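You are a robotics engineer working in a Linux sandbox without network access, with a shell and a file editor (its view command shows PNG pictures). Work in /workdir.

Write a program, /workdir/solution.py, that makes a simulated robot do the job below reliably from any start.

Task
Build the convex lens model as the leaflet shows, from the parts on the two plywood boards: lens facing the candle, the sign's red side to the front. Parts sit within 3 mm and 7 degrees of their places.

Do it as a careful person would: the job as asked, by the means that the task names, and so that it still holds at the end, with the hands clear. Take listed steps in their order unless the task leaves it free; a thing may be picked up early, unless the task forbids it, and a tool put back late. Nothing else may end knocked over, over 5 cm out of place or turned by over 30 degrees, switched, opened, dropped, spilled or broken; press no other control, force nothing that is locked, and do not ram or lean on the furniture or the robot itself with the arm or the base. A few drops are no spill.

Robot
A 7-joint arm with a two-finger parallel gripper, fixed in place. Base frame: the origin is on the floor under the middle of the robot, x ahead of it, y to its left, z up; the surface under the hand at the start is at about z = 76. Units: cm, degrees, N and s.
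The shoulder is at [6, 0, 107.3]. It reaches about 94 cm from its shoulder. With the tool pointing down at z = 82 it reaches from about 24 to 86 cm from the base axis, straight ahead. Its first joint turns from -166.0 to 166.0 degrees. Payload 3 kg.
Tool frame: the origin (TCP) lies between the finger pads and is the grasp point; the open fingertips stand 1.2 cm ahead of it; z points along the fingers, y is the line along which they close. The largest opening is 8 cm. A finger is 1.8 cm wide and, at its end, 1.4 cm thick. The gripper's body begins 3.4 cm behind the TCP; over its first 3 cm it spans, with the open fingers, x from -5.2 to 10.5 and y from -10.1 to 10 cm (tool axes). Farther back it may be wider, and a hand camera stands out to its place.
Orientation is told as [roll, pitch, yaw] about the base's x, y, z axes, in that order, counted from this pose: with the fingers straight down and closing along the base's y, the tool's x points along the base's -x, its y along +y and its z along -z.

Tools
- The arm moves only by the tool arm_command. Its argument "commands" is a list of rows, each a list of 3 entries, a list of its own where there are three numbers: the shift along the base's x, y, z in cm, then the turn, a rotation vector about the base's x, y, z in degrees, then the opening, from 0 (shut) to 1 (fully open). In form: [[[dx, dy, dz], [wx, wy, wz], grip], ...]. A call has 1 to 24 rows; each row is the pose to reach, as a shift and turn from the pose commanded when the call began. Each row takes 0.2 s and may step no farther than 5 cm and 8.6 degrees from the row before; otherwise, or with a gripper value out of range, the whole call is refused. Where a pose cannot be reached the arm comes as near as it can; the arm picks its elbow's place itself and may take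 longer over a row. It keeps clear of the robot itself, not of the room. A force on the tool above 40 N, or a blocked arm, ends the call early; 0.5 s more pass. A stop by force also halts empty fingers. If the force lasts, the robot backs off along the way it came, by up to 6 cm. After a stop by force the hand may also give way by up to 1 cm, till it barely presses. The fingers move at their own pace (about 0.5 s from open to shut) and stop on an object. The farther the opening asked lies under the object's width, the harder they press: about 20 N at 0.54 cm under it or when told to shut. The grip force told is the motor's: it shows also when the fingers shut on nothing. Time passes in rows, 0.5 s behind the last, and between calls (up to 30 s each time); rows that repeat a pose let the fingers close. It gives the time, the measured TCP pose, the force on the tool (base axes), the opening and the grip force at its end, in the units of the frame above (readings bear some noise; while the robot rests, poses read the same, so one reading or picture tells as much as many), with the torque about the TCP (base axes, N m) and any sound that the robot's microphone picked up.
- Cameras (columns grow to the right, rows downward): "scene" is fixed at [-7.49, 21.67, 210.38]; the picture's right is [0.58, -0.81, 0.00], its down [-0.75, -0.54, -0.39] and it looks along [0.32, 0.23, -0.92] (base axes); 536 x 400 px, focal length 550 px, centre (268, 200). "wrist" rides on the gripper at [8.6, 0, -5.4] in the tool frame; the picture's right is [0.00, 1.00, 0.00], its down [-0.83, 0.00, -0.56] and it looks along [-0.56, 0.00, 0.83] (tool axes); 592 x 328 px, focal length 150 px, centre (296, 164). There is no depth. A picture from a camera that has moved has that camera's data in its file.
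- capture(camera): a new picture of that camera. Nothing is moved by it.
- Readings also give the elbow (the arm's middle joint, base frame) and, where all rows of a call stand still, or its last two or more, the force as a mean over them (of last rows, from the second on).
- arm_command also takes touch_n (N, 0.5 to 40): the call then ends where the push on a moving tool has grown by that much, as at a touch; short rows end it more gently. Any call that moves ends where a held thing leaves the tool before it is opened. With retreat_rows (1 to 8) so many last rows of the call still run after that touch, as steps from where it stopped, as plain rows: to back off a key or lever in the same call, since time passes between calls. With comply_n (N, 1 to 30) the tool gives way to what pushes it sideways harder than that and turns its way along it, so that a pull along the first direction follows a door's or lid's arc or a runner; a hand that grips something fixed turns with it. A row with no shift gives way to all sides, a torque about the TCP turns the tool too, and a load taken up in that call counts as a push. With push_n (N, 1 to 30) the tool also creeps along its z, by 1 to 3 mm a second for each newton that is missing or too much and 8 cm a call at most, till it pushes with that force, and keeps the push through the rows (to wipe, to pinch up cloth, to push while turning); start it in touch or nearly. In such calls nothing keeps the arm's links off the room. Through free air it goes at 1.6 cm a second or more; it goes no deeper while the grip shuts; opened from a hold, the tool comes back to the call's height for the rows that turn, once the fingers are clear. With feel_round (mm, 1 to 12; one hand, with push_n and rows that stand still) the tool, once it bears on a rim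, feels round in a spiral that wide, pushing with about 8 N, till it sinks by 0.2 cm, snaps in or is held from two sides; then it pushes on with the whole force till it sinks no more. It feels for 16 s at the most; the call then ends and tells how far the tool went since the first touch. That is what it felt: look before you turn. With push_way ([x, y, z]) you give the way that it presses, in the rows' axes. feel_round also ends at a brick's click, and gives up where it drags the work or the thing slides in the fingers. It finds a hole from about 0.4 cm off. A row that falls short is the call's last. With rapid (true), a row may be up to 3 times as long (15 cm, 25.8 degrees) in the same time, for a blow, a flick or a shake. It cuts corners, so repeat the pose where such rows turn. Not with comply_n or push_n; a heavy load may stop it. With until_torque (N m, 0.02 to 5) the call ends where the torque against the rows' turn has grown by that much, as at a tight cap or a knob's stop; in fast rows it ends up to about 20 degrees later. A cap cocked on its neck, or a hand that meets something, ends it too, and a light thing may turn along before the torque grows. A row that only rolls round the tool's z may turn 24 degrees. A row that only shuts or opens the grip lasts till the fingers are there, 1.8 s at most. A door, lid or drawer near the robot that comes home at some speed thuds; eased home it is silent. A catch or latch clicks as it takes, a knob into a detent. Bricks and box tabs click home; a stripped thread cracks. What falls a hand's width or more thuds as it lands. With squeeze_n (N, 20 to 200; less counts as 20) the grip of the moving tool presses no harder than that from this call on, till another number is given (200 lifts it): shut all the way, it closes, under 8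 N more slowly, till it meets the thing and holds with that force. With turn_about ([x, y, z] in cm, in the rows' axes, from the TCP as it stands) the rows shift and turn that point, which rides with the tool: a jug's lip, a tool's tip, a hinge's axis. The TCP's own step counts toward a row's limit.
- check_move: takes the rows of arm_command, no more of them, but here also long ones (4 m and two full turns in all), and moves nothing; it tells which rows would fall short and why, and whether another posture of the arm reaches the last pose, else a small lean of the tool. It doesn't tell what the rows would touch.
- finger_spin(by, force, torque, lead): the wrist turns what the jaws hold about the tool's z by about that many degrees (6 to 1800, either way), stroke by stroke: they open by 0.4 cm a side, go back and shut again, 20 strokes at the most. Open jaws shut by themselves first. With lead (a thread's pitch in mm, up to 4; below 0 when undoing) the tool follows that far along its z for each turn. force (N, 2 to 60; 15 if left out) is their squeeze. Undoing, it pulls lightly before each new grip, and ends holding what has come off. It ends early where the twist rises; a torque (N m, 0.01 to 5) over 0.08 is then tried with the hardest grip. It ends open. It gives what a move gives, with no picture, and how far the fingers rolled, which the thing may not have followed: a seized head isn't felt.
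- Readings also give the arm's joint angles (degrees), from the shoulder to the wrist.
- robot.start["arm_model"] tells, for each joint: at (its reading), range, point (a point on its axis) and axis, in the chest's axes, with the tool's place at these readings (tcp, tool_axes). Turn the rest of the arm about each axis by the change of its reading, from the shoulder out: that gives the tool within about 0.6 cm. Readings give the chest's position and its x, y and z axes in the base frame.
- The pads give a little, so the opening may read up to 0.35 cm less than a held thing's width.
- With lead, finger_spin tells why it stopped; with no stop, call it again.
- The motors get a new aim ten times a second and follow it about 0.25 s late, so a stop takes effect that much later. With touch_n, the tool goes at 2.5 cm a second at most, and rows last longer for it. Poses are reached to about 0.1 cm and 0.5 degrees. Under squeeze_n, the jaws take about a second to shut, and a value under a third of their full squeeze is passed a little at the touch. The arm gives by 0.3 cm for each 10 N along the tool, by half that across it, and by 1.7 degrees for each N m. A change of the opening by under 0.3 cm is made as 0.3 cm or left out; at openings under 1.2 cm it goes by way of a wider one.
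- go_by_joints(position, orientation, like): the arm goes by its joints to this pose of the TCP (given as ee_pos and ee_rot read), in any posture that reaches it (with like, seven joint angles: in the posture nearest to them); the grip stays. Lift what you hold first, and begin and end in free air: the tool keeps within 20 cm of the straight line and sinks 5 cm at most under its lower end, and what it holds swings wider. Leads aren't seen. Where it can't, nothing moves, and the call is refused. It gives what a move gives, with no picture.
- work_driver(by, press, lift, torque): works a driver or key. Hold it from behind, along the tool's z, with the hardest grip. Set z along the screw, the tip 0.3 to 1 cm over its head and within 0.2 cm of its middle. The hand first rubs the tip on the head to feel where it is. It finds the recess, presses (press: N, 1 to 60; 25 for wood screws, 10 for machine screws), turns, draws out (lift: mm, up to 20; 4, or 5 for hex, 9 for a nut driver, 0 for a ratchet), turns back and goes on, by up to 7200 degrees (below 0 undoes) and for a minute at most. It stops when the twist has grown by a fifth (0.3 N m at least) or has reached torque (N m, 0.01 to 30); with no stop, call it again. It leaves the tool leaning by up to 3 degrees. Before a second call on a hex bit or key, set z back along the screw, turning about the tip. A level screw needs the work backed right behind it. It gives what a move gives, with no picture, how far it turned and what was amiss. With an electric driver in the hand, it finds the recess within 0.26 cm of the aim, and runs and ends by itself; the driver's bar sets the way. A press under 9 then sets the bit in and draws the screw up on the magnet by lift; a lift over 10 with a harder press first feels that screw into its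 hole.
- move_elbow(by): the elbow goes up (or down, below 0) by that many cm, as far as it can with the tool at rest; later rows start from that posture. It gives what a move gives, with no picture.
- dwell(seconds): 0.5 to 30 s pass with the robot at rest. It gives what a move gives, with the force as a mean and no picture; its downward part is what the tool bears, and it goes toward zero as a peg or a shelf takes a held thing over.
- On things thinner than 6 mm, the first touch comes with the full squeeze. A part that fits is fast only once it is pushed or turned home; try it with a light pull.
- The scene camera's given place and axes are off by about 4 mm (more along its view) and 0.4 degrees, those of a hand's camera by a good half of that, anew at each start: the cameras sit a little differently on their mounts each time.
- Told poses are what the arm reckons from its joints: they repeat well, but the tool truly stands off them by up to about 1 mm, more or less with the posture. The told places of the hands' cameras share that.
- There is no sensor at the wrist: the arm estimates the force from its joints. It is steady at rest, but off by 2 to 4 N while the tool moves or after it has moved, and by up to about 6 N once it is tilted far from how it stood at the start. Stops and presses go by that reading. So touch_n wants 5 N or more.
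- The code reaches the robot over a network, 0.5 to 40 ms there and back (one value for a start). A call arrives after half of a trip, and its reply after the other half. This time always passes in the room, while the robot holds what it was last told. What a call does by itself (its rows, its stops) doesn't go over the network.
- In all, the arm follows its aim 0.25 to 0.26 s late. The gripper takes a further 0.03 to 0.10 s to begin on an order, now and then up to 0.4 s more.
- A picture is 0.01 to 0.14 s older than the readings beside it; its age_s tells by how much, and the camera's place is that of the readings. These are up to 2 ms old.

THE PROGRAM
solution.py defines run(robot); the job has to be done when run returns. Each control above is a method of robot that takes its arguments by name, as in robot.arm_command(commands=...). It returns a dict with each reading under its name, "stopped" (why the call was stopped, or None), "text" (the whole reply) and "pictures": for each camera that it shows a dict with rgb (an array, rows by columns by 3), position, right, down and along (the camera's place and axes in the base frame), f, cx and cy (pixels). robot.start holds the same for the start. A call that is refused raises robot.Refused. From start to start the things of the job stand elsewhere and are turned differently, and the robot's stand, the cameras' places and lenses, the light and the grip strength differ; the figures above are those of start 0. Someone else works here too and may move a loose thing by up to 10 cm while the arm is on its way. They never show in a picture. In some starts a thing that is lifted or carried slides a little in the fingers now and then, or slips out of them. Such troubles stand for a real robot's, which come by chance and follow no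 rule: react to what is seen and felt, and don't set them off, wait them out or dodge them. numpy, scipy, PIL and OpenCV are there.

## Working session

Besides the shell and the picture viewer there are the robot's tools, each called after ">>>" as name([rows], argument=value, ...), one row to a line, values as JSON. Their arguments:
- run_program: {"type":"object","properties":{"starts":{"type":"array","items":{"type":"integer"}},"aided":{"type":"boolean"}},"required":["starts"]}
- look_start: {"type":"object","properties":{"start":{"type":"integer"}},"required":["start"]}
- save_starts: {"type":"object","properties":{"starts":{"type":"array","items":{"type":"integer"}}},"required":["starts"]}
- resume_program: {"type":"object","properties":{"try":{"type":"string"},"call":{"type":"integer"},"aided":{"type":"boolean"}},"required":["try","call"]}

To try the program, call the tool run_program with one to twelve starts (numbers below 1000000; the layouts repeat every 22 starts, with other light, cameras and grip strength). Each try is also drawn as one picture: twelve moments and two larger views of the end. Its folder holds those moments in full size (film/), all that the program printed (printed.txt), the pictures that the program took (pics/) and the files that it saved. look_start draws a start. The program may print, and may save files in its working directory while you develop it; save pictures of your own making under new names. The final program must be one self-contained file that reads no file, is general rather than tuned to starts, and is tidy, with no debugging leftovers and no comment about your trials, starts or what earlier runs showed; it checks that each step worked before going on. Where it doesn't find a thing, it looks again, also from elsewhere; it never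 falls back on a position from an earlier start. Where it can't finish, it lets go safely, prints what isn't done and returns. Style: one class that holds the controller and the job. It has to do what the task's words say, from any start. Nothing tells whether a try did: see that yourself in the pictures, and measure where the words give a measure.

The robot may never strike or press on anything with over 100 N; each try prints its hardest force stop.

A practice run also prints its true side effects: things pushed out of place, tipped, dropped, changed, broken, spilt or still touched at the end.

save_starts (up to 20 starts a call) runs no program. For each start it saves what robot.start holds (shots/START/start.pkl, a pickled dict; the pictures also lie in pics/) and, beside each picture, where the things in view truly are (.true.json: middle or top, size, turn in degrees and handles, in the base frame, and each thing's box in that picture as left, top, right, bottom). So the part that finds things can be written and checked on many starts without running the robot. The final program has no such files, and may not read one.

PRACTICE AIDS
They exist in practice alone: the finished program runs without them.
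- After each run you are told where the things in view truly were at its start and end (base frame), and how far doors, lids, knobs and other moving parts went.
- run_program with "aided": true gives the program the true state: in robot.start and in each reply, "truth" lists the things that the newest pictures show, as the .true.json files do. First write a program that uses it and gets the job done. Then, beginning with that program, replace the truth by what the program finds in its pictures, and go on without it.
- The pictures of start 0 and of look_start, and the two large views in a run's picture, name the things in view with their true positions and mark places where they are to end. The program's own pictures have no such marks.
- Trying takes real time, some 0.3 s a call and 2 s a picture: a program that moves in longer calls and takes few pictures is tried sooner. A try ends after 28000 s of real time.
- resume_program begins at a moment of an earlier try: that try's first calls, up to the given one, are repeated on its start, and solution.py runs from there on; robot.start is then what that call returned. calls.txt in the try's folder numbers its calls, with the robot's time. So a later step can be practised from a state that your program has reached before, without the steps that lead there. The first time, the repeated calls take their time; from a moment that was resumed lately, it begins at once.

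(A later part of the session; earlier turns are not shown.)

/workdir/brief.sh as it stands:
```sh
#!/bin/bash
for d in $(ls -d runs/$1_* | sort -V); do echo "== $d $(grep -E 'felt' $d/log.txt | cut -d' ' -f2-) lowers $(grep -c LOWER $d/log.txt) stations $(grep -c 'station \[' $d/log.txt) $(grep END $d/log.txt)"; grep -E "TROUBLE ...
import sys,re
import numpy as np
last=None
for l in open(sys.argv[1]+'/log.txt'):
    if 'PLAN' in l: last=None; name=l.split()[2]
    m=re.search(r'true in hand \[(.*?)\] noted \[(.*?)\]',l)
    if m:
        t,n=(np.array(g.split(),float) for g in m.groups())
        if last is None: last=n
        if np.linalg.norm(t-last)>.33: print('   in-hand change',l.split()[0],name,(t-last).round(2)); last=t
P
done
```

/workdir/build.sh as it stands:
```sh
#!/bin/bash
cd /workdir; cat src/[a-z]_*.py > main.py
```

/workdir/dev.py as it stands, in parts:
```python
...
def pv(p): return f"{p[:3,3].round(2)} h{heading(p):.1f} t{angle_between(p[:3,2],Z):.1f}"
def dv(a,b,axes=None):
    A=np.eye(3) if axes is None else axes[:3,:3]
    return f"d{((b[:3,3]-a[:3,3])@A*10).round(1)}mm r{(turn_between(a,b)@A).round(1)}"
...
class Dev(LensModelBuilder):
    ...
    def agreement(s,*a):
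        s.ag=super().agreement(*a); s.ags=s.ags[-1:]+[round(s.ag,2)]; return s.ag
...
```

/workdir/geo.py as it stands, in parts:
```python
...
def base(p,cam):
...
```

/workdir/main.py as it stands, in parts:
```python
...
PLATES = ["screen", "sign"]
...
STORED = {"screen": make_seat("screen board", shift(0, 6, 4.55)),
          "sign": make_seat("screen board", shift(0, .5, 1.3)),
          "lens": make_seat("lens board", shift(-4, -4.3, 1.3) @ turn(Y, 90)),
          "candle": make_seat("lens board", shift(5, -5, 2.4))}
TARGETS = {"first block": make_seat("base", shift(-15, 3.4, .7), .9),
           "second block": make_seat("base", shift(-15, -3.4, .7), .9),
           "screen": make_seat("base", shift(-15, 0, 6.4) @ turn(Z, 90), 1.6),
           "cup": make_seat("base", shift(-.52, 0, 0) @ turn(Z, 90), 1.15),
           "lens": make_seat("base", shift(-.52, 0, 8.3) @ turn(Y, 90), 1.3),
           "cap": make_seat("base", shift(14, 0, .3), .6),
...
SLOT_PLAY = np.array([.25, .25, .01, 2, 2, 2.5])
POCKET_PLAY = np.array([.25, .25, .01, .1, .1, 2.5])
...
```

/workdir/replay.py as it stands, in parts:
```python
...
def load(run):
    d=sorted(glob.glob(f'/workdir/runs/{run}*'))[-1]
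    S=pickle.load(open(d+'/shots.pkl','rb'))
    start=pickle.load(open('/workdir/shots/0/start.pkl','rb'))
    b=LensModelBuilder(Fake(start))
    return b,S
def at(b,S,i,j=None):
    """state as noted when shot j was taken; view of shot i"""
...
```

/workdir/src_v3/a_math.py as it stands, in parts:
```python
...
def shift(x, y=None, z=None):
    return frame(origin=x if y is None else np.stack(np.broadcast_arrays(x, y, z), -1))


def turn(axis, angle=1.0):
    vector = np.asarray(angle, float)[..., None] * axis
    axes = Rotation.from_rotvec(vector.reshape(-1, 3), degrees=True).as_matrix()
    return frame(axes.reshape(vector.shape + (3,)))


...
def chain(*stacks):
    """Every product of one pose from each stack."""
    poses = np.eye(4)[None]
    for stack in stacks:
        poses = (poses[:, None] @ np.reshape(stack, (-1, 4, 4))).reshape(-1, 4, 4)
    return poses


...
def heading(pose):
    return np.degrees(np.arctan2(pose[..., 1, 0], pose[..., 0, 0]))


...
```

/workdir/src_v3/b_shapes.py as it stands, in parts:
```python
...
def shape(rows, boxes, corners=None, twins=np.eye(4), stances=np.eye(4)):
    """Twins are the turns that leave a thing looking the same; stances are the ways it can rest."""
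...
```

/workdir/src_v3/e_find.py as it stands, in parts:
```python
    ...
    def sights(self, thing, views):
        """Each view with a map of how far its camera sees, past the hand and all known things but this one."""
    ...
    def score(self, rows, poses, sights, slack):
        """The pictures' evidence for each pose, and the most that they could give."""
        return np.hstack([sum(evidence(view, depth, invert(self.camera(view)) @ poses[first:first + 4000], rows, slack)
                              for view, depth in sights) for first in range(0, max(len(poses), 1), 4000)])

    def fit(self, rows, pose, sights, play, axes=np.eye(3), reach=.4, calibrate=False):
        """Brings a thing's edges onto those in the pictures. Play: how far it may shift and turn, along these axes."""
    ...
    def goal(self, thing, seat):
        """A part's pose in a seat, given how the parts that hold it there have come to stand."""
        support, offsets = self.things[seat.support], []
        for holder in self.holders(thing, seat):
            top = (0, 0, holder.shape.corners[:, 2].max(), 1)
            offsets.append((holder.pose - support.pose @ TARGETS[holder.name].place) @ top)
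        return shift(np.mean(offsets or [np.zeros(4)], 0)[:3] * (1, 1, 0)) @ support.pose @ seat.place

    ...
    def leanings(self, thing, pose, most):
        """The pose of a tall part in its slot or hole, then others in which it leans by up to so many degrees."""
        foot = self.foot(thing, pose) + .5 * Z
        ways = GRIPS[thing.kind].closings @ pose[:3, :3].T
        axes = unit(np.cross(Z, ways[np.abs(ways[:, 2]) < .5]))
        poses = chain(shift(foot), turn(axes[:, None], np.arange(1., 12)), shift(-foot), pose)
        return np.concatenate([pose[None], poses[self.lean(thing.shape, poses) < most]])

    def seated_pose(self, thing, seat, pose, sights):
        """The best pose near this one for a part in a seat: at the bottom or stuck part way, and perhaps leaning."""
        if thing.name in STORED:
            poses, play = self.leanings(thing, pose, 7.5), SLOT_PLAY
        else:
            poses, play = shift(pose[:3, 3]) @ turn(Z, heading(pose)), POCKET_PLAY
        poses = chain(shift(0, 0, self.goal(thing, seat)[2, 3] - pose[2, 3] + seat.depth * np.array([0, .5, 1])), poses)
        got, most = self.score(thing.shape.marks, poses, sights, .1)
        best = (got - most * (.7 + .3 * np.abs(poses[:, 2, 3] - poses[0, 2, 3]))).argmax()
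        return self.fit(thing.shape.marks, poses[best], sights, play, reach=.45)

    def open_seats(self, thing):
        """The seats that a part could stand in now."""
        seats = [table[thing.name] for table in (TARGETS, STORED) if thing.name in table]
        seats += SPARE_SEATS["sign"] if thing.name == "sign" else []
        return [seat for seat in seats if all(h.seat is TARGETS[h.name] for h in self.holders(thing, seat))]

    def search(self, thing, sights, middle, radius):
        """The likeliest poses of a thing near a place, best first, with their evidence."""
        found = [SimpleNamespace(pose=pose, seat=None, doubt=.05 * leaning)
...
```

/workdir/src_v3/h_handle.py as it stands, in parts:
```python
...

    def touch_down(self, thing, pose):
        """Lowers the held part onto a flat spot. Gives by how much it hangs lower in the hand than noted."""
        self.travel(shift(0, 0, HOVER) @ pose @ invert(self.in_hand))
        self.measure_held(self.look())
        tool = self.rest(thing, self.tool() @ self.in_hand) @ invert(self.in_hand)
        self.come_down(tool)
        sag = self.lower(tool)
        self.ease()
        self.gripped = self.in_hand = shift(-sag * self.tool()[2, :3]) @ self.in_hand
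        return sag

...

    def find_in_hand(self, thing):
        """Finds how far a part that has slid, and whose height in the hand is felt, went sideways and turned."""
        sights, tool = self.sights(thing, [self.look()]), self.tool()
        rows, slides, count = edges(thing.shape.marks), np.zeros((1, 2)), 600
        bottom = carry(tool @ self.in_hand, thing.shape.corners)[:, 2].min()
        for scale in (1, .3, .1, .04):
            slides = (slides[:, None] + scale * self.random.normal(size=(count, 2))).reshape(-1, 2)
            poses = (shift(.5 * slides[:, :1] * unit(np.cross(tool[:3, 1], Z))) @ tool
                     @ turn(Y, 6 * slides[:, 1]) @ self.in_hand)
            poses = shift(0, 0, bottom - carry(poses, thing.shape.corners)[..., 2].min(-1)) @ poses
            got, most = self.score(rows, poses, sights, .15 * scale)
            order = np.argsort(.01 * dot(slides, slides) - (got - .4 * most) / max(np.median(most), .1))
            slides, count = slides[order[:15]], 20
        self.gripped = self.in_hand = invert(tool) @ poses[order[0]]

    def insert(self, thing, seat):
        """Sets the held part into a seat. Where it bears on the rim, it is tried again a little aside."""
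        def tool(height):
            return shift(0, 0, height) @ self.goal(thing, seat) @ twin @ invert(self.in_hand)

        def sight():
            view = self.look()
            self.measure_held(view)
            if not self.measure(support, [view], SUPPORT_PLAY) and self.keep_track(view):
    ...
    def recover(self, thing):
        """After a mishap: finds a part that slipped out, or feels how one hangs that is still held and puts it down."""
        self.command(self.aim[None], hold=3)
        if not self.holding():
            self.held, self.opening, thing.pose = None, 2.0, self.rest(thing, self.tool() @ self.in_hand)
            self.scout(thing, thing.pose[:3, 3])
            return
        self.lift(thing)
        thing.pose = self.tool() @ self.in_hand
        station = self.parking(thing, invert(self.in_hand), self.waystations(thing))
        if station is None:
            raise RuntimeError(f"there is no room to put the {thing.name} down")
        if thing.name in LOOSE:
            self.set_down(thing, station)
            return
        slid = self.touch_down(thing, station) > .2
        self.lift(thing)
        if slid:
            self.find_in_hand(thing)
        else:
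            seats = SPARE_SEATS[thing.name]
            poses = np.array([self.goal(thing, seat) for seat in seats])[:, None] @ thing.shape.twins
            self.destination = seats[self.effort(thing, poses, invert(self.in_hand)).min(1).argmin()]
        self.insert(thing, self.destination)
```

```bash
cd /workdir; n=$(grep -n "PLAN sign" runs/027_start6/log.txt | head -1 | cut -d: -f1); sed -n "$((n-8)),$((n+75))p" runs/027_start6/log.txt | grep -v "measure base" | cut -c1-170
```

```text
516  measure candle [72, 73] True 0.60 d[-0.2 -0.3 -0.1]mm r[ 0.  -0.6 -0.1]
516  measure cap [72, 73] True 0.79 d[-0.1 -0.   0. ]mm r[-0.  0.  0.]
516 INSPECT candle True [0.13 0.62] [ 0.09 -0.09  0.  ]
520  measure screen board [74] True 0.51 d[-1.5 -1.4 -0.1]mm r[0.  0.  0.2]
524  measure screen board [74, 75] True 0.57 d[0.4 0.4 0.4]mm r[ 0.1  0.  -0. ]
524  measure sign [74, 75] True 0.63 d[-0.6  0.   0. ]mm r[-0.7  0.2  0. ]
524 PLAN sign [16.61 77.06 78.93] h-45.0 t0.3 tool tilt 0.0 grip [-0.   0.   0.4] station None
528  measure sign [76] True 0.75 d[0.5 0.4 0. ]mm r[-0.2  0.2 -0. ]
532  measure sign [76, 77] True 0.73 d[0.5 0.1 0. ]mm r[-0.4  0.5  0.1]
540    true in hand [-0.12  0.09  1.02] noted [-0.03  0.    0.42]
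540  held sign [78] d[ 0.  -0.3  0. ]mm r[ 0. -0. -0.] w 0.27
540  picked w 0.27 16.1
545    true in hand [ 0.05 -0.07  1.05] noted [-0.03 -0.03  0.42]
545  held sign [79] d[ 0.   0.6 -0. ]mm r[ 0. -0.  0.] w 0.27
549    true in hand [-0.02 -0.05  1.08] noted [-0.03  0.06  0.42]
549  held sign [80] d[0.1 0.7 0. ]mm r[ 0. -0.  0.] w 0.29
555    STOP stopped in row 8: touch;'s line, as far along [0.2, -0.4, 0.6] None w 0.27
555  LOWER sign from d[ 1.1 -0.6 12.8]mm r[-0.1  0.4  0.3] -> d[ 1.6 -0.9 10.7]mm r[-0.2  0.3  0.3] left 1.07 F [ 2.8 -1.6 -7.1]
556    true in hand [-0.06 -0.01  0.96] noted [-0.02  0.07  0.42]
556  held sign [81] d[0.  0.4 0. ]mm r[ 0. -0.  0.] w 0.27
562    STOP stopped in row 7: touch;'s line, as far along [-0.9, -0.5, 3.2] None w 0.27
562  LOWER sign from d[ 0.  -0.4 12.8]mm r[-0.1 -0.  -0. ] -> d[-0.1 -0.5 11.2]mm r[-0.1  0.1 -0. ] left 1.12 F [-2.2 -0.9  2.3]
563    true in hand [-0.08 -0.07  1.04] noted [-0.03  0.04  0.42]
563  held sign [82] d[0.1 0.4 0. ]mm r[ 0. -0.  0.] w 0.29
569    STOP stopped in row 8: touch;'s line, as far along [0.5, 2.0, 3.0] None w 0.29
569  LOWER sign from d[-0.1  0.2 12.6]mm r[-0.1  0.  -0. ] -> d[ 0.2 -0.2 11.1]mm r[-0.   0.1 -0. ] left 1.11 F [-0.5 -0.5  2.1]
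570    true in hand [-0.08 -0.08  1.04] noted [-0.02  0.04  0.42]
570  held sign [83] d[0.1 0.4 0. ]mm r[ 0. -0.  0.] w 0.27
576    STOP stopped in row 7: touch;'s line, as far along [1.1, 1.8, 3.0] None w 0.29
576  LOWER sign from d[ 0.6  0.1 12.9]mm r[-0.1  0.1 -0. ] -> d[ 0.5 -0.3 10.9]mm r[ 0.   0.2 -0. ] left 1.09 F [-0.3 -0.8  1.4]
577    true in hand [-0.07 -0.01  0.96] noted [-0.02  0.04  0.42]
577  held sign [84] d[0.1 0.4 0. ]mm r[ 0. -0.  0.] w 0.27
583    STOP stopped in row 10: touch;'s line, as far alon [-0.5, -1.9, 2.7] None w 0.27
583  LOWER sign from d[ 0.2 -0.2 13.5]mm r[-0.1 -0.4 -0. ] -> d[-0.5 -0.7  9.3]mm r[-0.1 -0.4 -0. ] left 0.93 F [ 0.1 -1.5  1. ]
584    true in hand [-0.14 -0.02  0.85] noted [-0.02  0.04  0.42]
584  held sign [85] d[-0.   0.4 -0. ]mm r[ 0. -0.  0.] w 0.27
590    STOP stopped in row 10: touch;'s line, as far alon [0.8, 2.7, 1.6] None w 0.29
590  LOWER sign from d[ 0.2  0.3 13. ]mm r[-0.2  0.1 -0. ] -> d[-0.3  0.2  9.5]mm r[-0.4 -0.2  0.1] left 0.95 F [-1.   0.4  1.6]
592    true in hand [-0.1  -0.01  0.87] noted [-0.03  0.04  0.42]
592  held sign [86] d[-0.   0.2  0. ]mm r[ 0. -0. -0.] w 0.29
598    STOP stopped in row 9: touch;'s line, as far along [0.9, 0.5, 3.2] None w 0.29
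598  LOWER sign from d[-1.6  0.3 12.9]mm r[ 0.2  0.2 -0.1] -> d[-2.   0.1  9.5]mm r[0.  0.1 0. ] left 0.95 F [ 0.3 -2.8  1.6]
599    true in hand [-0.12 -0.05  0.83] noted [-0.03  0.02  0.42]
599  held sign [87] d[-0.   0.3  0. ]mm r[ 0. -0. -0.] w 0.27
604    STOP stopped in row 9: touch;'s line, as far along [1.2, 1.1, 2.2] None w 0.29
604  LOWER sign from d[ 1.6  0.  13.1]mm r[ 0.4  0.4 -0. ] -> d[ 1.5 -0.2  9. ]mm r[0.3 0.  0.1] left 0.90 F [-1.6 -2.4  1.5]
605    true in hand [-0.06  0.    0.82] noted [-0.03  0.03  0.42]
605  held sign [88] d[-0.   0.4 -0. ]mm r[ 0. -0.  0.] w 0.27
610    STOP stopped in row 8: touch;'s line, as far along [1.7, 0.2, 3.5] None w 0.29
610  LOWER sign from d[ 0.2 -1.1 12.6]mm r[ 0.3  0.  -0.1] -> d[ 0.4 -1.1  9. ]mm r[ 0.4  0.  -0.1] left 0.90 F [-0.1 -0.5  2.6]
611    true in hand [-0.08 -0.04  0.84] noted [-0.03  0.04  0.42]
611  held sign [89] d[0.  0.6 0. ]mm r[ 0. -0.  0.] w 0.27
617    STOP stopped in row 11: touch;'s line, as far alon [3.0, 3.7, 0.5] None w 0.29
617  LOWER sign from d[ 0.4  1.  13.6]mm r[-0.5  0.2 -0.1] -> d[-0.2  1.   9.3]mm r[-0.9  0.2  0.1] left 0.93 F [ 0.4 -1.4 -1.1]
619 TROUBLE the sign doesn't go into its place
628    true in hand [-0.1   0.08  0.85] noted [-0.03  0.06  0.42]
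628  held sign [90] d[-0.  -0.9  0. ]mm r[ 0. -0. -0.] w 0.27
636    STOP stopped in row 12: touch;'s line, as far alon [1.2, 0.1, 1.6] None w 0.27
636  LOWER sign from d[0.  0.6 8.2]mm r[ 0.4  0.3 -0. ] -> d[-0.4 -0.9  3.3]mm r[ 0.1  0.4 -0.1] left 0.33 F [ 0.  -0.6 -5.2]
637  sag 0.33
641    true in hand [-0.01  0.08  0.82] noted [-0.03 -0.08  0.75]
641  SLID sign d[-6.4 -0.1 -8.1]mm r[ -0.  -11.1  -0. ]
646    true in hand [-0.1  -0.04  0.82] noted [-0.68 -0.1  -0.06]
646  held sign [92] d[ 0.   0.8 -0. ]mm r[-0.  0.  0.] w 0.27
650    true in hand [-0.02 -0.02  0.78] noted [-0.67 -0.01 -0.06]
650  held sign [93] d[ 0.   1.1 -0. ]mm r[-0.   0.1  0. ] w 0.27
656    STOP stopped in row 8: touch;'s line, as far along [-0.2, 0.2, 2.9] None w 0.27
656  LOWER sign from d[-0.  -0.6 14.3]mm r[-0.4  0.1 -0.3] -> d[ 0.4 -0.3 11.7]mm r[-0.3  0.2 -0. ] left 1.17 F [ 0.2 -1.7 -5.8]
657    true in hand [ 0.  -0.   0.8] noted [-0.67  0.01 -0.07]
```

```bash
cd /workdir; cat > t14.py <<'E'
from replay import *
b,S=load('027_start6')
for i in (77,78,79,80,81,84,85,91,92,107,137):
    tr=S[i].get('truth') or []
    for t in tr:
        if 'sign' in t['name']: print(i,{k:v for k,v in t.items() if k not in('name','boxes','box')})
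E
python3 t14.py; for r in 024 025 026 027; do ./brief.sh $r 0 | grep -E "==|in-hand" | cut -c1-100; done
```

```text
77 {'centre': [16.4, 77.0, 78.9], 'size': [9.0, 0.3, 5.0], 'yaw': -45.0, 'tilt': 0, 'foot_top_z': [76.4, 81.4]}
78 {'centre': [16.4, 77.1, 82.8], 'size': [9.0, 0.3, 5.0], 'yaw': -45.0, 'tilt': 0, 'foot_top_z': [80.3, 85.3]}
79 {'centre': [36.2, 56.5, 83.7], 'size': [9.0, 0.3, 5.0], 'yaw': 161.0, 'tilt': 1, 'foot_top_z': [81.1, 86.2]}
80 {'centre': [36.2, 56.4, 80.8], 'size': [9.0, 0.3, 5.0], 'yaw': 161.0, 'tilt': 1, 'foot_top_z': [78.2, 83.4]}
81 {'centre': [36.1, 56.5, 80.8], 'size': [9.0, 0.3, 5.0], 'yaw': 161.0, 'tilt': 7, 'foot_top_z': [77.7, 83.8]}
84 {'centre': [36.2, 56.4, 80.9], 'size': [9.0, 0.3, 5.0], 'yaw': 161.0, 'tilt': 7, 'foot_top_z': [77.8, 83.9]}
85 {'centre': [36.4, 56.4, 80.8], 'size': [9.0, 0.3, 5.0], 'yaw': 161.0, 'tilt': 8, 'foot_top_z': [77.7, 83.9]}
91 {'centre': [8.4, 76.6, 84.5], 'size': [9.0, 0.3, 5.0], 'yaw': -120.0, 'tilt': 1, 'foot_top_z': [82.0, 87.0]}
92 {'centre': [35.5, 56.6, 83.6], 'size': [9.0, 0.3, 5.0], 'yaw': 161.0, 'tilt': 11, 'foot_top_z': [80.3, 87.0]}
107 {'centre': [35.1, 56.2, 80.4], 'size': [9.0, 0.3, 5.0], 'yaw': 163.0, 'tilt': 8, 'foot_top_z': [77.3, 83.5]}
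137 {'centre': [35.7, 55.9, 80.3], 'size': [9.0, 0.3, 5.0], 'yaw': 163.0, 'tilt': 7, 'foot_top_z': [77.3, 83.4]}
== runs/024_start3 felt 78.42 seen 78.24 lowers 12 stations 2 719 END cpu 112 shots 112
== runs/024_start6 felt 78.43 seen 78.34 lowers 21 stations 1 480 END cpu 105 shots 70
   in-hand change 292 first [-0.37  0.03  1.49]
== runs/024_start7 felt 78.45 seen 78.55 lowers 31 stations 1 801 END cpu 112 shots 123
== runs/024_start8 felt 78.39 seen 78.41 lowers 10 stations 1 642 END cpu 97 shots 101
== runs/024_start9 felt 78.3 seen 78.27 lowers 16 stations 2 753 END cpu 116 shots 118
== runs/025_start6 felt 78.44 seen 78.36 lowers 22 stations 0 1794 END cpu 599 shots 204
   in-hand change 204 second [0.1  0.07 0.5 ]
   in-hand change 493 cup [0.15 0.05 0.5 ]
   in-hand change 528 cup [-0.27  0.12  0.17]
   in-hand change 536 cup [ 0.16 -0.15  0.51]
   in-hand change 591 cup [-0.03 -0.02  0.33]
== runs/025_start10 felt 78.41 seen 78.64 lowers 11 stations 2 760 END cpu 96 shots 107
== runs/025_start11 felt 78.44 seen 78.14 lowers 9 stations 0 659 END cpu 83 shots 97
== runs/025_start12 felt 78.36 seen 78.69 lowers 40 stations 3 1240 END cpu 133 shots 188
   in-hand change 158 first [-0.07  0.02  0.63]
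   in-hand change 211 first [-0.03  0.02  0.39]
   in-hand change 469 screen [-0.02 -0.07  1.95]
   in-hand change 842 lens [0.08 0.03 0.53]
== runs/025_start13 felt 78.41 seen 78.2 lowers 12 stations 2 847 END cpu 106 shots 120
== runs/025_start14 felt 78.45 seen 78.35 lowers 9 stations 0 615 END cpu 84 shots 93
== runs/025_start15 felt 78.38 seen 78.29 lowers 11 stations 1 729 END cpu 93 shots 106
   in-hand change 131 first [-0.39 -0.14  0.93]
   in-hand change 489 cap [ 0.18  0.24 -0.21]
== runs/026_start16 felt 78.4 seen 78.43 lowers 9 stations 0 567 END cpu 82 shots 89
== runs/026_start17 felt 78.4 seen 78.23 lowers 62 stations 4 2104 END cpu 459 shots 294
   in-hand change 547 second [-0.1   0.03  0.45]
   in-hand change 558 second [ 0.06 -0.03 -0.34]
   in-hand change 914 lens [-0.04 -0.05  0.5 ]
   in-hand change 1300 lens [ 0.21 -0.04  0.98]
   in-hand change 1318 lens [0.4  0.   0.18]
   in-hand change 1415 lens [ 0.24 -0.03  0.47]
   in-hand change 1478 lens [ 0.05 -0.04  0.57]
== runs/026_start18 felt 78.4 seen 78.38 lowers 27 stations 1 900 END cpu 107 shots 130
   in-hand change 139 first [ 0.03 -0.09  0.37]
   in-hand change 286 first [-0.12 -0.09  0.42]
   in-hand change 594 lens [-0.06 -0.04  0.35]
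== runs/026_start19 felt 78.41 seen 78.36 lowers 9 stations 1 608 END cpu 87 shots 94
== runs/026_start20 felt 78.41 seen 78.42 lowers 10 stations 2 684 END cpu 100 shots 103
== runs/026_start21 felt 78.39 seen 78.21 lowers 10 stations 1 684 END cpu 91 shots 103
== runs/027_start6 felt 78.44 seen 78.4 lowers 42 stations 0 985 END cpu 137 shots 144
   in-hand change 255 screen [0.12 0.05 0.59]
   in-hand change 323 cup [0.12 0.03 0.72]
   in-hand change 540 sign [-0.09  0.09  0.6 ]
   in-hand change 664 sign [ 0.09 -0.17 -0.29]
   in-hand change 848 sign [-0.3   0.04  0.51]
== runs/027_start7 felt 78.45 seen 78.63 lowers 10 stations 2 695 END cpu 103 shots 101
== runs/027_start10 felt 78.39 seen 78.52 lowers 10 stations 2 740 END cpu 101 shots 102
== runs/027_start12 felt 78.36 seen 78.81 lowers 11 stations 2 761 END cpu 103 shots 109
   in-hand change 296 screen [ 0.21 -0.04  0.74]
   in-hand change 477 lens [ 0.04 -0.04  0.49]
== runs/027_start13 felt 78.43 seen 78.22 lowers 13 stations 2 805 END cpu 119 shots 113
== runs/027_start17 felt 78.4 seen 78.2 lowers 10 stations 1 650 END cpu 92 shots 95
   in-hand change 375 cup [-0.01 -0.05  0.65]
```

```bash
cd /workdir; for k in sign screen block cap candle lens cup; do echo "-- $k"; for d in $(ls -d runs/02[4-7]_* | sort -V); do echo -n "$(basename $d | sed 's/_start/:/;s/^0//') ["; grep "LOWER $k" $d/log.txt | sed -E 's/.*left (\S+).*/\1/' | head -12 | tr '\n' ' ' | sed 's/0\././g'; echo -n "] "; done; echo; done
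```

```text
-- sign
24:3 [.05 ] 24:6 [] 24:7 [.02 ] 24:8 [-.04 ] 24:9 [.96 1.09 1.10 1.07 1.10 -.00 ] 25:6 [] 25:10 [.11 ] 25:11 [.00 ] 25:12 [.03 ] 25:13 [.10 ] 25:14 [1.15 .02 ] 25:15 [-.02 ] 26:16 [1.11 .00 ] 26:17 [.05 ] 26:18 [1.15 -.03 ] 26:19 [.03 ] 26:20 [-.02 ] 26:21 [.01 ] 27:6 [1.07 1.12 1.11 1.09 .93 .95 .95 .90 .90 .93 .33 1.17 ] 27:7 [.03 ] 27:10 [-.00 ] 27:12 [.02 ] 27:13 [1.14 .02 ] 27:17 [.10 ] 
-- screen
24:3 [.34 .29 ] 24:6 [] 24:7 [.10 ] 24:8 [.11 ] 24:9 [.26 .42 ] 25:6 [.05 ] 25:10 [.09 .16 ] 25:11 [.20 .16 ] 25:12 [.09 1.90 1.63 1.65 1.60 1.62 1.57 1.60 1.58 1.60 1.59 1.62 ] 25:13 [.14 .21 .17 ] 25:14 [.21 ] 25:15 [.30 ] 26:16 [-.08 ] 26:17 [.14 ] 26:18 [.12 .13 ] 26:19 [.08 ] 26:20 [.16 ] 26:21 [.17 .19 ] 27:6 [.61 ] 27:7 [.01 ] 27:10 [.10 ] 27:12 [.89 .01 ] 27:13 [.10 -.01 ] 27:17 [.09 ] 
-- block
24:3 [.05 -.16 1.03 .09 ] 24:6 [.04 2.21 .47 .46 .45 .67 .63 .62 .64 .67 .60 .61 ] 24:7 [.04 -.04 .91 .91 .91 .86 .89 .88 .79 .90 .94 .90 ] 24:8 [.17 -.01 .01 ] 24:9 [.05 -.10 .12 ] 25:6 [-.03 .38 .40 .43 .45 .45 .46 .46 .43 .40 .44 .39 ] 25:10 [.04 .05 .05 ] 25:11 [.03 -.02 ] 25:12 [.23 .38 .40 .42 .39 .41 .39 1.20 .28 .08 1.10 .09 ] 25:13 [-.04 .08 -.06 .07 ] 25:14 [-.03 .10 ] 25:15 [.96 .99 .03 .06 ] 26:16 [-.03 .06 ] 26:17 [.23 .93 .07 .95 .86 .90 .92 .88 .91 .90 .88 .97 ] 26:18 [1.11 1.00 .94 .95 .90 .85 .94 .93 .86 .88 .97 .86 ] 26:19 [.08 .08 -.07 ] 26:20 [.35 -.04 .03 -.01 ] 26:21 [.08 -.01 -.01 ] 27:6 [.04 -.15 ] 27:7 [.01 -.07 -.04 -.02 ] 27:10 [.10 -.01 .00 ] 27:12 [.13 .08 -.01 ] 27:13 [.97 .09 .03 .01 .08 ] 27:17 [.38 .99 .08 .18 ] 
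-- cap
24:3 [-.10 -.13 ] 24:6 [] 24:7 [-.01 ] 24:8 [-.04 ] 24:9 [-.01 -.01 ] 25:6 [] 25:10 [-.10 -.02 ] 25:11 [-.00 ] 25:12 [-.21 .03 ] 25:13 [-.06 ] 25:14 [-.02 ] 25:15 [-.17 -.06 ] 26:16 [-.07 ] 26:17 [.02 ] 26:18 [-.20 .02 ] 26:19 [-.07 ] 26:20 [-.07 ] 26:21 [.03 ] 27:6 [.02 ] 27:7 [-.02 ] 27:10 [-.10 -.09 ] 27:12 [-.11 -.03 ] 27:13 [-.12 ] 27:17 [-.04 ] 
-- candle
24:3 [.06 ] 24:6 [] 24:7 [.05 ] 24:8 [-.01 ] 24:9 [.02 ] 25:6 [] 25:10 [-.01 ] 25:11 [-.09 ] 25:12 [.05 ] 25:13 [-.10 ] 25:14 [.01 ] 25:15 [.06 ] 26:16 [.07 ] 26:17 [-.00 ] 26:18 [-.06 ] 26:19 [-.04 ] 26:20 [.01 ] 26:21 [.02 ] 27:6 [.01 ] 27:7 [.01 ] 27:10 [.04 ] 27:12 [-.05 ] 27:13 [.00 ] 27:17 [.04 ] 
-- lens
24:3 [-.13 ] 24:6 [] 24:7 [-.12 ] 24:8 [-.13 ] 24:9 [-.05 ] 25:6 [] 25:10 [-.10 ] 25:11 [-.09 ] 25:12 [.30 .20 ] 25:13 [-.06 ] 25:14 [-.11 ] 25:15 [-.12 ] 26:16 [-.13 ] 26:17 [.09 -.09 .84 1.09 1.04 1.14 1.16 1.14 1.13 1.14 1.14 1.07 ] 26:18 [.09 ] 26:19 [-.15 ] 26:20 [-.11 ] 26:21 [-.11 ] 27:6 [-.10 ] 27:7 [-.10 ] 27:10 [-.17 ] 27:12 [.04 ] 27:13 [-.12 ] 27:17 [-.11 ] 
-- cup
24:3 [.37 ] 24:6 [] 24:7 [.79 .09 ] 24:8 [.19 .11 ] 24:9 [.26 ] 25:6 [.24 .41 .26 ] 25:10 [.09 ] 25:11 [.05 ] 25:12 [.18 ] 25:13 [.10 ] 25:14 [.17 ] 25:15 [.10 ] 26:16 [.07 ] 26:17 [.25 .13 .21 ] 26:18 [.19 ] 26:19 [.10 ] 26:20 [.17 ] 26:21 [.15 ] 27:6 [.68 ] 27:7 [.14 ] 27:10 [.10 ] 27:12 [.14 ] 27:13 [.12 ] 27:17 [.48 ] 
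```

```bash
cd /workdir; grep -E "STOP" runs/0[12]*/log.txt | grep -v "touch;" | cut -c1-170 | head -40; grep -E "slipped" runs/0[12]*/log.txt | head -20; cat t11.py
```

```text
runs/011_start5/log.txt:122    STOP stopped in row 8: the force on the tool changed by as much as was asked; the commanded pose now lies on the row's line, as far along a
runs/011_start5/log.txt:129    STOP stopped in row 7: the force on the tool changed by as much as was asked; the commanded pose now lies on the row's line, as far along a
runs/011_start5/log.txt:137    STOP stopped in row 8: the force on the tool changed by as much as was asked; the commanded pose now lies on the row's line, as far along a
runs/011_start5/log.txt:144    STOP stopped in row 7: the force on the tool changed by as much as was asked; the commanded pose now lies on the row's line, as far along a
runs/011_start5/log.txt:151    STOP stopped in row 6: the force on the tool changed by as much as was asked; the commanded pose now lies on the row's line, as far along a
runs/011_start5/log.txt:159    STOP stopped in row 8: the force on the tool changed by as much as was asked; the commanded pose now lies on the row's line, as far along a
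runs/013_start5/log.txt:169    STOP stopped in row 10: the force on the tool changed by as much as was ask [-2.4, -0.9, 0.7] None w 2.38
runs/013_start5/log.txt:186    STOP stopped in row 3: the force on the tool changed by as much as was aske [0.7, -0.4, 1.6] None w 2.38
runs/013_start9/log.txt:198    STOP stopped in row 7: the force on the tool changed by as much as was aske [-1.7, 0.9, 1.1] None w 2.38
runs/013_start9/log.txt:200    STOP stopped in row 2: it sank and bears again, or is held from two sides;  [-1.2, 3.1, 3.3] None w 2.38
runs/015_start5/log.txt:274    STOP stopped in row 5: the held thing left the tool; the commanded pose is now the measured one [0.0, 0.5, 0.6] None w 4.44
runs/022_start9/log.txt:605    STOP stopped in row 9: the force on the tool passe [-1.6, 1.5, 2.5] None w 6.61
runs/024_start3/log.txt:383    STOP stopped in row 4: the held thing left the too [0.3, 1.0, 1.1] None w 4.98
runs/024_start6/log.txt:164    STOP stopped in row 10: the held thing left the to [1.8, 0.8, 1.2] None w 0.0
runs/024_start6/log.txt:249    STOP stopped in row 24: the held thing left the to [0.1, 0.3, 0.6] None w 0.59
runs/024_start7/log.txt:546    STOP stopped in row 7: the held thing left the too [0.6, 0.7, 0.0] None w 5.03
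runs/024_start7/log.txt:547    STOP stopped in row 5: the held thing left the too [0.5, 0.8, -1.5] None w 5.01
runs/024_start8/log.txt:342    STOP stopped in row 5: the held thing left the too [1.5, 1.2, 1.0] None w 5.02
runs/025_start11/log.txt:345    STOP stopped in row 3: the held thing left the too [-0.6, -1.8, 2.1] None w 5.03
runs/025_start12/log.txt:778    STOP stopped in row 4: the held thing left the too [-0.5, 0.3, 3.0] None w 4.97
runs/025_start14/log.txt:298    STOP stopped in row 5: the held thing left the too [-0.9, 0.3, 1.4] None w 5.02
runs/025_start6/log.txt:625    STOP stopped in row 9: the held thing left the too [0.1, -0.3, 0.7] None w 5.0
runs/026_start16/log.txt:296    STOP stopped in row 3: the held thing left the too [-1.6, 0.1, -0.9] None w 5.02
runs/026_start17/log.txt:121    STOP stopped in row 8: the held thing left the too [-0.2, -0.8, -1.3] None w 0.99
runs/026_start17/log.txt:399    STOP stopped in row 8: the held thing left the too [0.9, 0.6, 0.4] None w 0.7
runs/026_start17/log.txt:808    STOP stopped in row 4: the held thing left the too [0.1, 0.9, 0.0] None w 4.58
runs/026_start17/log.txt:1512    STOP stopped in row 9: the held thing left the too [1.0, 0.5, -0.7] None w 4.96
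runs/026_start19/log.txt:336    STOP stopped in row 3: the held thing left the too [-0.7, 1.2, 1.3] None w 4.89
runs/026_start21/log.txt:397    STOP stopped in row 3: the held thing left the too [0.5, 0.2, 0.6] None w 4.92
runs/027_start17/log.txt:363    STOP stopped in row 4: the held thing left the too [1.4, 1.0, 0.7] None w 4.93
runs/027_start7/log.txt:413    STOP stopped in row 4: the held thing left the too [0.0, 0.5, 0.0] None w 4.54
from replay import *
for run in sys.argv[1:]:
    b,S=load(run); k=next(i for i,s in enumerate(S) if s['held'])-1
    at(b,S,k); print(run,end=' ')
    for n in PARTS:
        t=b.things[n]; t0=time.time(); w=b.plan(t,TARGETS[n])
        if n in STORED or w is None: print(n,w and (w.grip[:3,3].round(1).tolist(),int(angle_between((t.pose@w.grip)[:3,2],-Z)),'' if w.seat is TARGETS[n] else 'ST'),end=' ')
        t.pose=b.goal(t,TARGETS[n]); t.seat=TARGETS[n]
    print()
```

```bash
cd /workdir; python3 - <<'E'
import re
def sub(f,a,b,n=1):
    s=open(f).read(); assert s.count(a)>=1,(f,a); open(f,'w').write(s.replace(a,b) if n==0 else s.replace(a,b,n))
# find_in_hand out
s=open('src/h_handle.py').read()
i=s.index('    def find_in_hand'); j=s.index('    def insert')
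s=s[:i]+s[j:]
s=s.replace('''        if slid:
            self.find_in_hand(thing)
        else:
''','''        if not slid:
''')
open('src/h_handle.py','w').write(s)
s=open('dev.py').read()
i=s.index('    def find_in_hand'); j=s.index('    def touch_down')
open('dev.py','w').write(s[:i]+s[j:])
sub('src/e_find.py','''        poses = chain(shift(0, 0, self.goal(thing, seat)[2, 3] - pose[2, 3] + seat.depth * np.array([0, .5, 1])), poses)
''','''        levels = shift(0, 0, self.goal(thing, seat)[2, 3] - pose[2, 3] + seat.depth * np.array([0, .5, 1]))
        if thing.name in PLATES:
            one_end_up = shift(pose[:3, 3]) @ turn(pose[:3, 1], [-7, 7]) @ shift(-pose[:3, 3])
            levels = np.concatenate([levels, levels[1] @ one_end_up])
        poses = chain(levels, poses)
''')
E
./build.sh; cat > t15.py <<'E'
from replay import *
b,S=load('027_start6')
t=b.things['sign']
for ids in ([107,108],[107,108,109],[111,112],[115,116],[137,138],[139,140,141,142],[74,75]):
    vs=[at(b,S,i,ids[0]) for i in ids]
    seat=TARGETS['sign'] if ids[0]>100 else STORED['sign']
    p=b.goal(t,seat); sg=b.sights(t,vs)
    q=b.seated_pose(t,seat,p,sg)
    tr=[x for x in S[ids[0]]['truth'] if 'sign' in x['name']][0]
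    print(ids,pv(q),dv(p,q,b.base.pose),round(b.agreement(t,q,sg),2),tr['centre'],tr['tilt'])
E
python3 t15.py
```

```text
[107, 108] [36.05 56.16 79.85] h159.8 t4.8 d[-1.1 -1.8 -0. ]mm r[ 4.1 -2.6 -2.1] 0.28 [35.1, 56.2, 80.4] 8
[107, 108, 109] [35.94 56.17 79.85] h161.8 t2.6 d[-0.1 -1.6 -0. ]mm r[ 2.4 -1.2 -0.1] 0.25 [35.1, 56.2, 80.4] 8
[111, 112] [35.88 56.13 79.88] h162.0 t0.4 d[ 0.4 -1.  -0. ]mm r[ 0.4  0.4 -0. ] 0.44 [35.1, 56.2, 80.4] 8
[115, 116] [35.87 56.04 80.43] h162.5 t7.7 d[ 0.2 -0.2  5.5]mm r[ 0.1 -7.7  0.4] 0.42 [35.1, 56.2, 80.4] 8
[137, 138] [35.83 56.02 79.87] h162.4 t3.3 d[-0.3 -1.3 -0. ]mm r[ 3.5 -0.2 -0. ] 0.52 [35.7, 55.9, 80.3] 7
[139, 140, 141, 142] [35.89 55.93 80.42] h162.0 t7.9 d[-1.1 -1.   5.6]mm r[-0.   7.7 -0.3] 0.7 [35.7, 55.9, 80.3] 7
[74, 75] [16.58 77.04 78.91] h-45.1 t1.0 d[-1.2 -0.8  0.1]mm r[ 1.2 -0.1 -0.1] 0.61 [16.4, 77.0, 78.9] 0
```

```bash
cd /workdir; cat istat2.py; python3 - <<'E'
s=open('src/e_find.py').read()
i=s.index('    def seated_pose'); j=s.index('    def open_seats')
s=s[:i]+'''    def seated_pose(self, thing, seat, pose, sights):
        """The best pose near this one for a part in a seat: at the bottom or stuck part way, and perhaps leaning."""
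        def likeliest(poses, slack):
            got, most = self.score(thing.shape.marks, poses, sights, slack)
            return poses[(got - most * (.7 + .3 * np.abs(poses[:, 2, 3] - bottom))).argmax()]

        if thing.name in STORED:
            poses, play = self.leanings(thing, pose, 7.5), SLOT_PLAY
        else:
            poses, play = chain(shift(pose[:3, 3]) @ turn(Z, heading(pose))), POCKET_PLAY
        bottom = self.goal(thing, seat)[2, 3]
        levels = shift(0, 0, bottom - pose[2, 3] + seat.depth * np.array([0, .5, 1]))
        if thing.name in PLATES:
            one_end_up = shift(pose[:3, 3]) @ turn(pose[:3, 1], [-7, 7]) @ shift(-pose[:3, 3])
            levels = np.concatenate([levels, levels[1] @ one_end_up])
        return likeliest(np.array([self.fit(thing.shape.marks, likeliest(level @ poses, .1), sights, play, reach=.45)
                                   for level in levels]), .05)

'''+s[j:]
open('src/e_find.py','w').write(s)
E
./build.sh; python3 t15.py
```

```text
import sys,glob,re,collections,os
os.environ['OMP_NUM_THREADS']=os.environ['OPENBLAS_NUM_THREADS']='1'
from replay import *
import main,dev
from multiprocessing import Pool
def one(d):
    cv2.setNumThreads(1)
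    b,S=load(d[5:]) if 0 else (LensModelBuilder(Fake(pickle.load(open('/workdir/shots/0/start.pkl','rb')))),pickle.load(open(d+'/shots.pkl','rb')))
    L=open(d+'/log.txt').read().split('\n'); out=[]
    ids=lambda l:[int(x) for x in re.search(r'\[([\d, ]+)\]',l).group(1).split(',')]
    above=next(ids(l) for l in L if 'locate base' in l and len(ids(l))==2)
    fl=next(l for l in L if ' felt ' in l); tf,h=float(fl.split()[0]),float(fl.split()[2])
    k=max(i for i,s in enumerate(S) if s['reading']['clock']<tf)
    V=[at(b,S,i,k+1) for i in above+list(range(k-3,k+1))]
    old=b.mount_error
    for reach in(.4,.3): b.base.pose=b.fit(b.base.shape.marks,b.base.pose,b.sights(b.base,V),(2,2,.002,.05,.05,5),reach=reach,calibrate=True)
    mount=b.mount_error; check=False
    for l in L:
        if 'CHECK' in l: check=True
        if 'PLAN' in l: check=False
        if re.search(r'measure .*? \[([\d, ]+)\]',l): last=ids(l)
        m=re.search(r'INSPECT (.*?) (True|False)',l)
        if not m or last[-1]+1>=len(S) or check: continue
        n=m.group(1); t=b.things[n]
        V=[at(b,S,i,last[0]) for i in last]; b.mount_error=mount
        if b.held or t.seat is None: continue
        b.measure(b.base,V,SUPPORT_PLAY); ok=b.measure(t,V)
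        c=carry(t.pose,[(0,0,3.8*(n=='cup'))])[0]
        tr=[x for i in last for x in S[i].get('truth') or []]
        tb=[x for x in tr if x['name']=='lens model base']; tt=[x for x in tr if x['name']==dev.TRUE[t.kind]]
        if not tb or not tt: continue
        x=min(tt,key=lambda x:np.linalg.norm(x['centre']-c))
        off=b.base.pose[:3,3]-np.array(tb[0]['centre'])-(0,0,.6); A=b.base.pose[:3,:3]
        if abs((c-x['centre']-off)@A).max()>.16: print(d,n,last,((c-x['centre']-off)@A).round(2))
        out.append((t.kind,(*((c-x['centre']-off)@A),b.lean(t.shape,t.pose)-min(x['tilt'],abs(90-x['tilt'])),ok)))
    out.append(('mount',(*(mount[:3,3]-old[:3,3]),0,1)))
    return out
if __name__=='__main__':
    R=collections.defaultdict(list)
    for o in Pool(4).map(one,sorted(sum([glob.glob(f'runs/{r}_*') for r in sys.argv[1:]],[]))):
        for k,r in o: R[k].append(r)
    for k,r in R.items():
        r=np.array(r,float); print(k,len(r),'err mean',r[:,:4].mean(0),'sd',r[:,:4].std(0),'max',abs(r[:,:2]).max(0),'ok',r[:,4].mean().round(2))
[107, 108] [36.05 56.16 79.85] h159.8 t4.8 d[-1.1 -1.8 -0. ]mm r[ 4.1 -2.6 -2.1] 0.28 [35.1, 56.2, 80.4] 8
[107, 108, 109] [35.81 56.07 80.39] h162.6 t7.8 d[ 0.9 -0.3  5.4]mm r[ 0.  -7.6  0.6] 0.48 [35.1, 56.2, 80.4] 8
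[111, 112] [35.88 56.13 79.88] h162.0 t0.4 d[ 0.4 -1.  -0. ]mm r[ 0.4  0.4 -0. ] 0.44 [35.1, 56.2, 80.4] 8
[115, 116] [35.98 56.17 79.88] h160.4 t3.8 d[-0.5 -1.8 -0. ]mm r[ 3.2 -2.4 -1.6] 0.4 [35.1, 56.2, 80.4] 8
[137, 138] [35.83 55.9  80.42] h162.7 t7.8 d[-0.7 -0.2  5.5]mm r[0.3 7.6 0.3] 0.73 [35.7, 55.9, 80.3] 7
[139, 140, 141, 142] [35.89 55.93 80.42] h162.0 t7.9 d[-1.1 -1.   5.6]mm r[-0.   7.7 -0.3] 0.7 [35.7, 55.9, 80.3] 7
[74, 75] [16.58 77.04 78.91] h-45.1 t1.0 d[-1.2 -0.8  0.1]mm r[ 1.2 -0.1 -0.1] 0.61 [16.4, 77.0, 78.9] 0
```

```bash
cd /workdir; for k in sign screen lens candle cup cap "first block"; do echo -n "$k: "; grep -hE "measure $k \[[0-9]+, " runs/02[4-7]*/log.txt | sed -E 's/.*\] (True|False) (\S+) .*/\2/' | sort -n | python3 -c "
import sys,numpy as np
a=np.array([float(x) for x in sys.stdin]); print(len(a),np.percentile(a,[0,2,5,10,25,50,90]).round(2))"; done;  grep -E "measure sign \[[0-9]+, " runs/02[4-7]*/log.txt | grep -E "(True|False) 0.[0-4]" | cut -c1-100; python3 istat2.py 026 027
```

```text
sign: 117 [0.21 0.33 0.5  0.57 0.67 0.74 0.85]
screen: 217 [-0.07  0.    0.04  0.33  0.62  0.72  0.84]
lens: 125 [0.39 0.44 0.49 0.55 0.62 0.71 0.81]
candle: 113 [0.44 0.52 0.56 0.59 0.65 0.69 0.78]
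cup: 115 [0.41 0.56 0.63 0.66 0.73 0.78 0.85]
cap: 97 [0.68 0.69 0.7  0.72 0.75 0.78 0.84]
first block: 131 [0.14 0.21 0.29 0.34 0.46 0.65 0.77]
runs/024_start3/log.txt:91  measure sign [9, 10] True 0.48 d[0.4 0.3 0.1]mm r[-2.5  0.4 -1.3]
runs/025_start15/log.txt:95  measure sign [9, 10] True 0.49 d[ 0.1  1.6 -0.1]mm r[-2.9 -0.2 -0.1]
runs/027_start6/log.txt:760  measure sign [107, 108] False 0.30 d[0. 0. 0.]mm r[0. 0. 0.]
runs/027_start6/log.txt:765  measure sign [107, 108, 109] False 0.25 d[0. 0. 0.]mm r[0. 0. 0.]
runs/027_start6/log.txt:770  measure sign [107, 108, 109, 110] False 0.21 d[0. 0. 0.]mm r[0. 0. 0.]
runs/027_start6/log.txt:980  measure sign [139, 140, 141, 142] True 0.38 d[ 0.1 -0.3 -0. ]mm r[2.1 1
runs/026_start17 lens [211, 212] [-0.17  0.06 -0.  ]
block 32 err mean [-0.04 -0.02 -0.    0.  ] sd [0.05 0.05 0.02 0.  ] max [0.13 0.14] ok 1.0
screen 16 err mean [-0.03 -0.01  0.    0.52] sd [0.04 0.04 0.02 0.53] max [0.13 0.08] ok 1.0
cup 18 err mean [-0.03  0.02  0.01  0.03] sd [0.05 0.04 0.01 0.01] max [0.13 0.1 ] ok 1.0
lens 13 err mean [-0.04 -0.   -0.    0.69] sd [0.05 0.04 0.   1.15] max [0.17 0.06] ok 1.0
cap 12 err mean [ 0.02 -0.01 -0.01  0.  ] sd [0.05 0.04 0.03 0.  ] max [0.1 0.1] ok 1.0
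candle 12 err mean [ 0.02  0.   -0.01  0.41] sd [0.05 0.05 0.02 0.23] max [0.12 0.07] ok 1.0
sign 12 err mean [ 0.01 -0.02  0.02  0.33] sd [0.06 0.04 0.02 0.25] max [0.11 0.09] ok 1.0
mount 12 err mean [-0.   -0.    0.01  0.  ] sd [0.   0.01 0.01 0.  ] max [0.   0.02] ok 1.0
```

```bash
cd /workdir; python3 - <<'E'
import glob,re,collections,numpy as np
R=collections.defaultdict(list)
for f in sorted(glob.glob('runs/02[4-7]*/log.txt')):
    L=open(f).read().split('\n'); chk=False
    for i,l in enumerate(L):
        m=re.search(r'measure (.*?) \[([\d, ]+)\] (True|False) (\S+)',l)
        if 'CHECK' in l: chk=True
        if 'PLAN' in l: chk=False
        if not m or 'board' in m.group(1) or m.group(1)=='base': continue
        n=m.group(1); nxt=' '.join(L[i+1:i+4])
        if f'INSPECT {n}' in nxt or f'PLAN {n}' in nxt: R[(n.split()[-1],'check' if chk else 'insp' if 'INSPECT' in nxt else 'plan')].append(float(m.group(4)))
for k in sorted(R): print(k,len(R[k]),np.sort(R[k])[:6],np.median(R[k]))
E
```

```text
('block', 'check') 47 [0.23 0.31 0.32 0.32 0.33 0.33] 0.42
('block', 'insp') 72 [0.37 0.38 0.41 0.47 0.49 0.52] 0.71
('candle', 'check') 23 [0.44 0.45 0.53 0.57 0.58 0.63] 0.69
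('candle', 'insp') 22 [0.6  0.6  0.65 0.65 0.65 0.65] 0.68
('candle', 'plan') 22 [0.7  0.7  0.71 0.74 0.74 0.74] 0.76
('cap', 'check') 23 [0.68 0.69 0.69 0.69 0.7  0.71] 0.73
('cap', 'insp') 22 [0.69 0.77 0.78 0.79 0.8  0.8 ] 0.825
('cup', 'check') 26 [0.54 0.63 0.66 0.68 0.69 0.71] 0.74
('cup', 'insp') 34 [0.41 0.57 0.65 0.66 0.68 0.7 ] 0.815
('lens', 'check') 25 [0.52 0.53 0.56 0.56 0.6  0.61] 0.68
('lens', 'insp') 25 [0.67 0.68 0.68 0.7  0.71 0.72] 0.78
('lens', 'plan') 25 [0.46 0.54 0.57 0.58 0.6  0.62] 0.73
('screen', 'check') 23 [0.6  0.6  0.67 0.69 0.71 0.75] 0.8
('screen', 'insp') 35 [0.33 0.51 0.54 0.58 0.6  0.62] 0.72
('screen', 'plan') 25 [0.34 0.52 0.54 0.56 0.58 0.59] 0.67
('sign', 'check') 23 [0.38 0.67 0.67 0.68 0.69 0.7 ] 0.73
('sign', 'insp') 22 [0.5  0.59 0.72 0.73 0.78 0.79] 0.82
('sign', 'plan') 22 [0.63 0.63 0.65 0.7  0.71 0.71] 0.77
```

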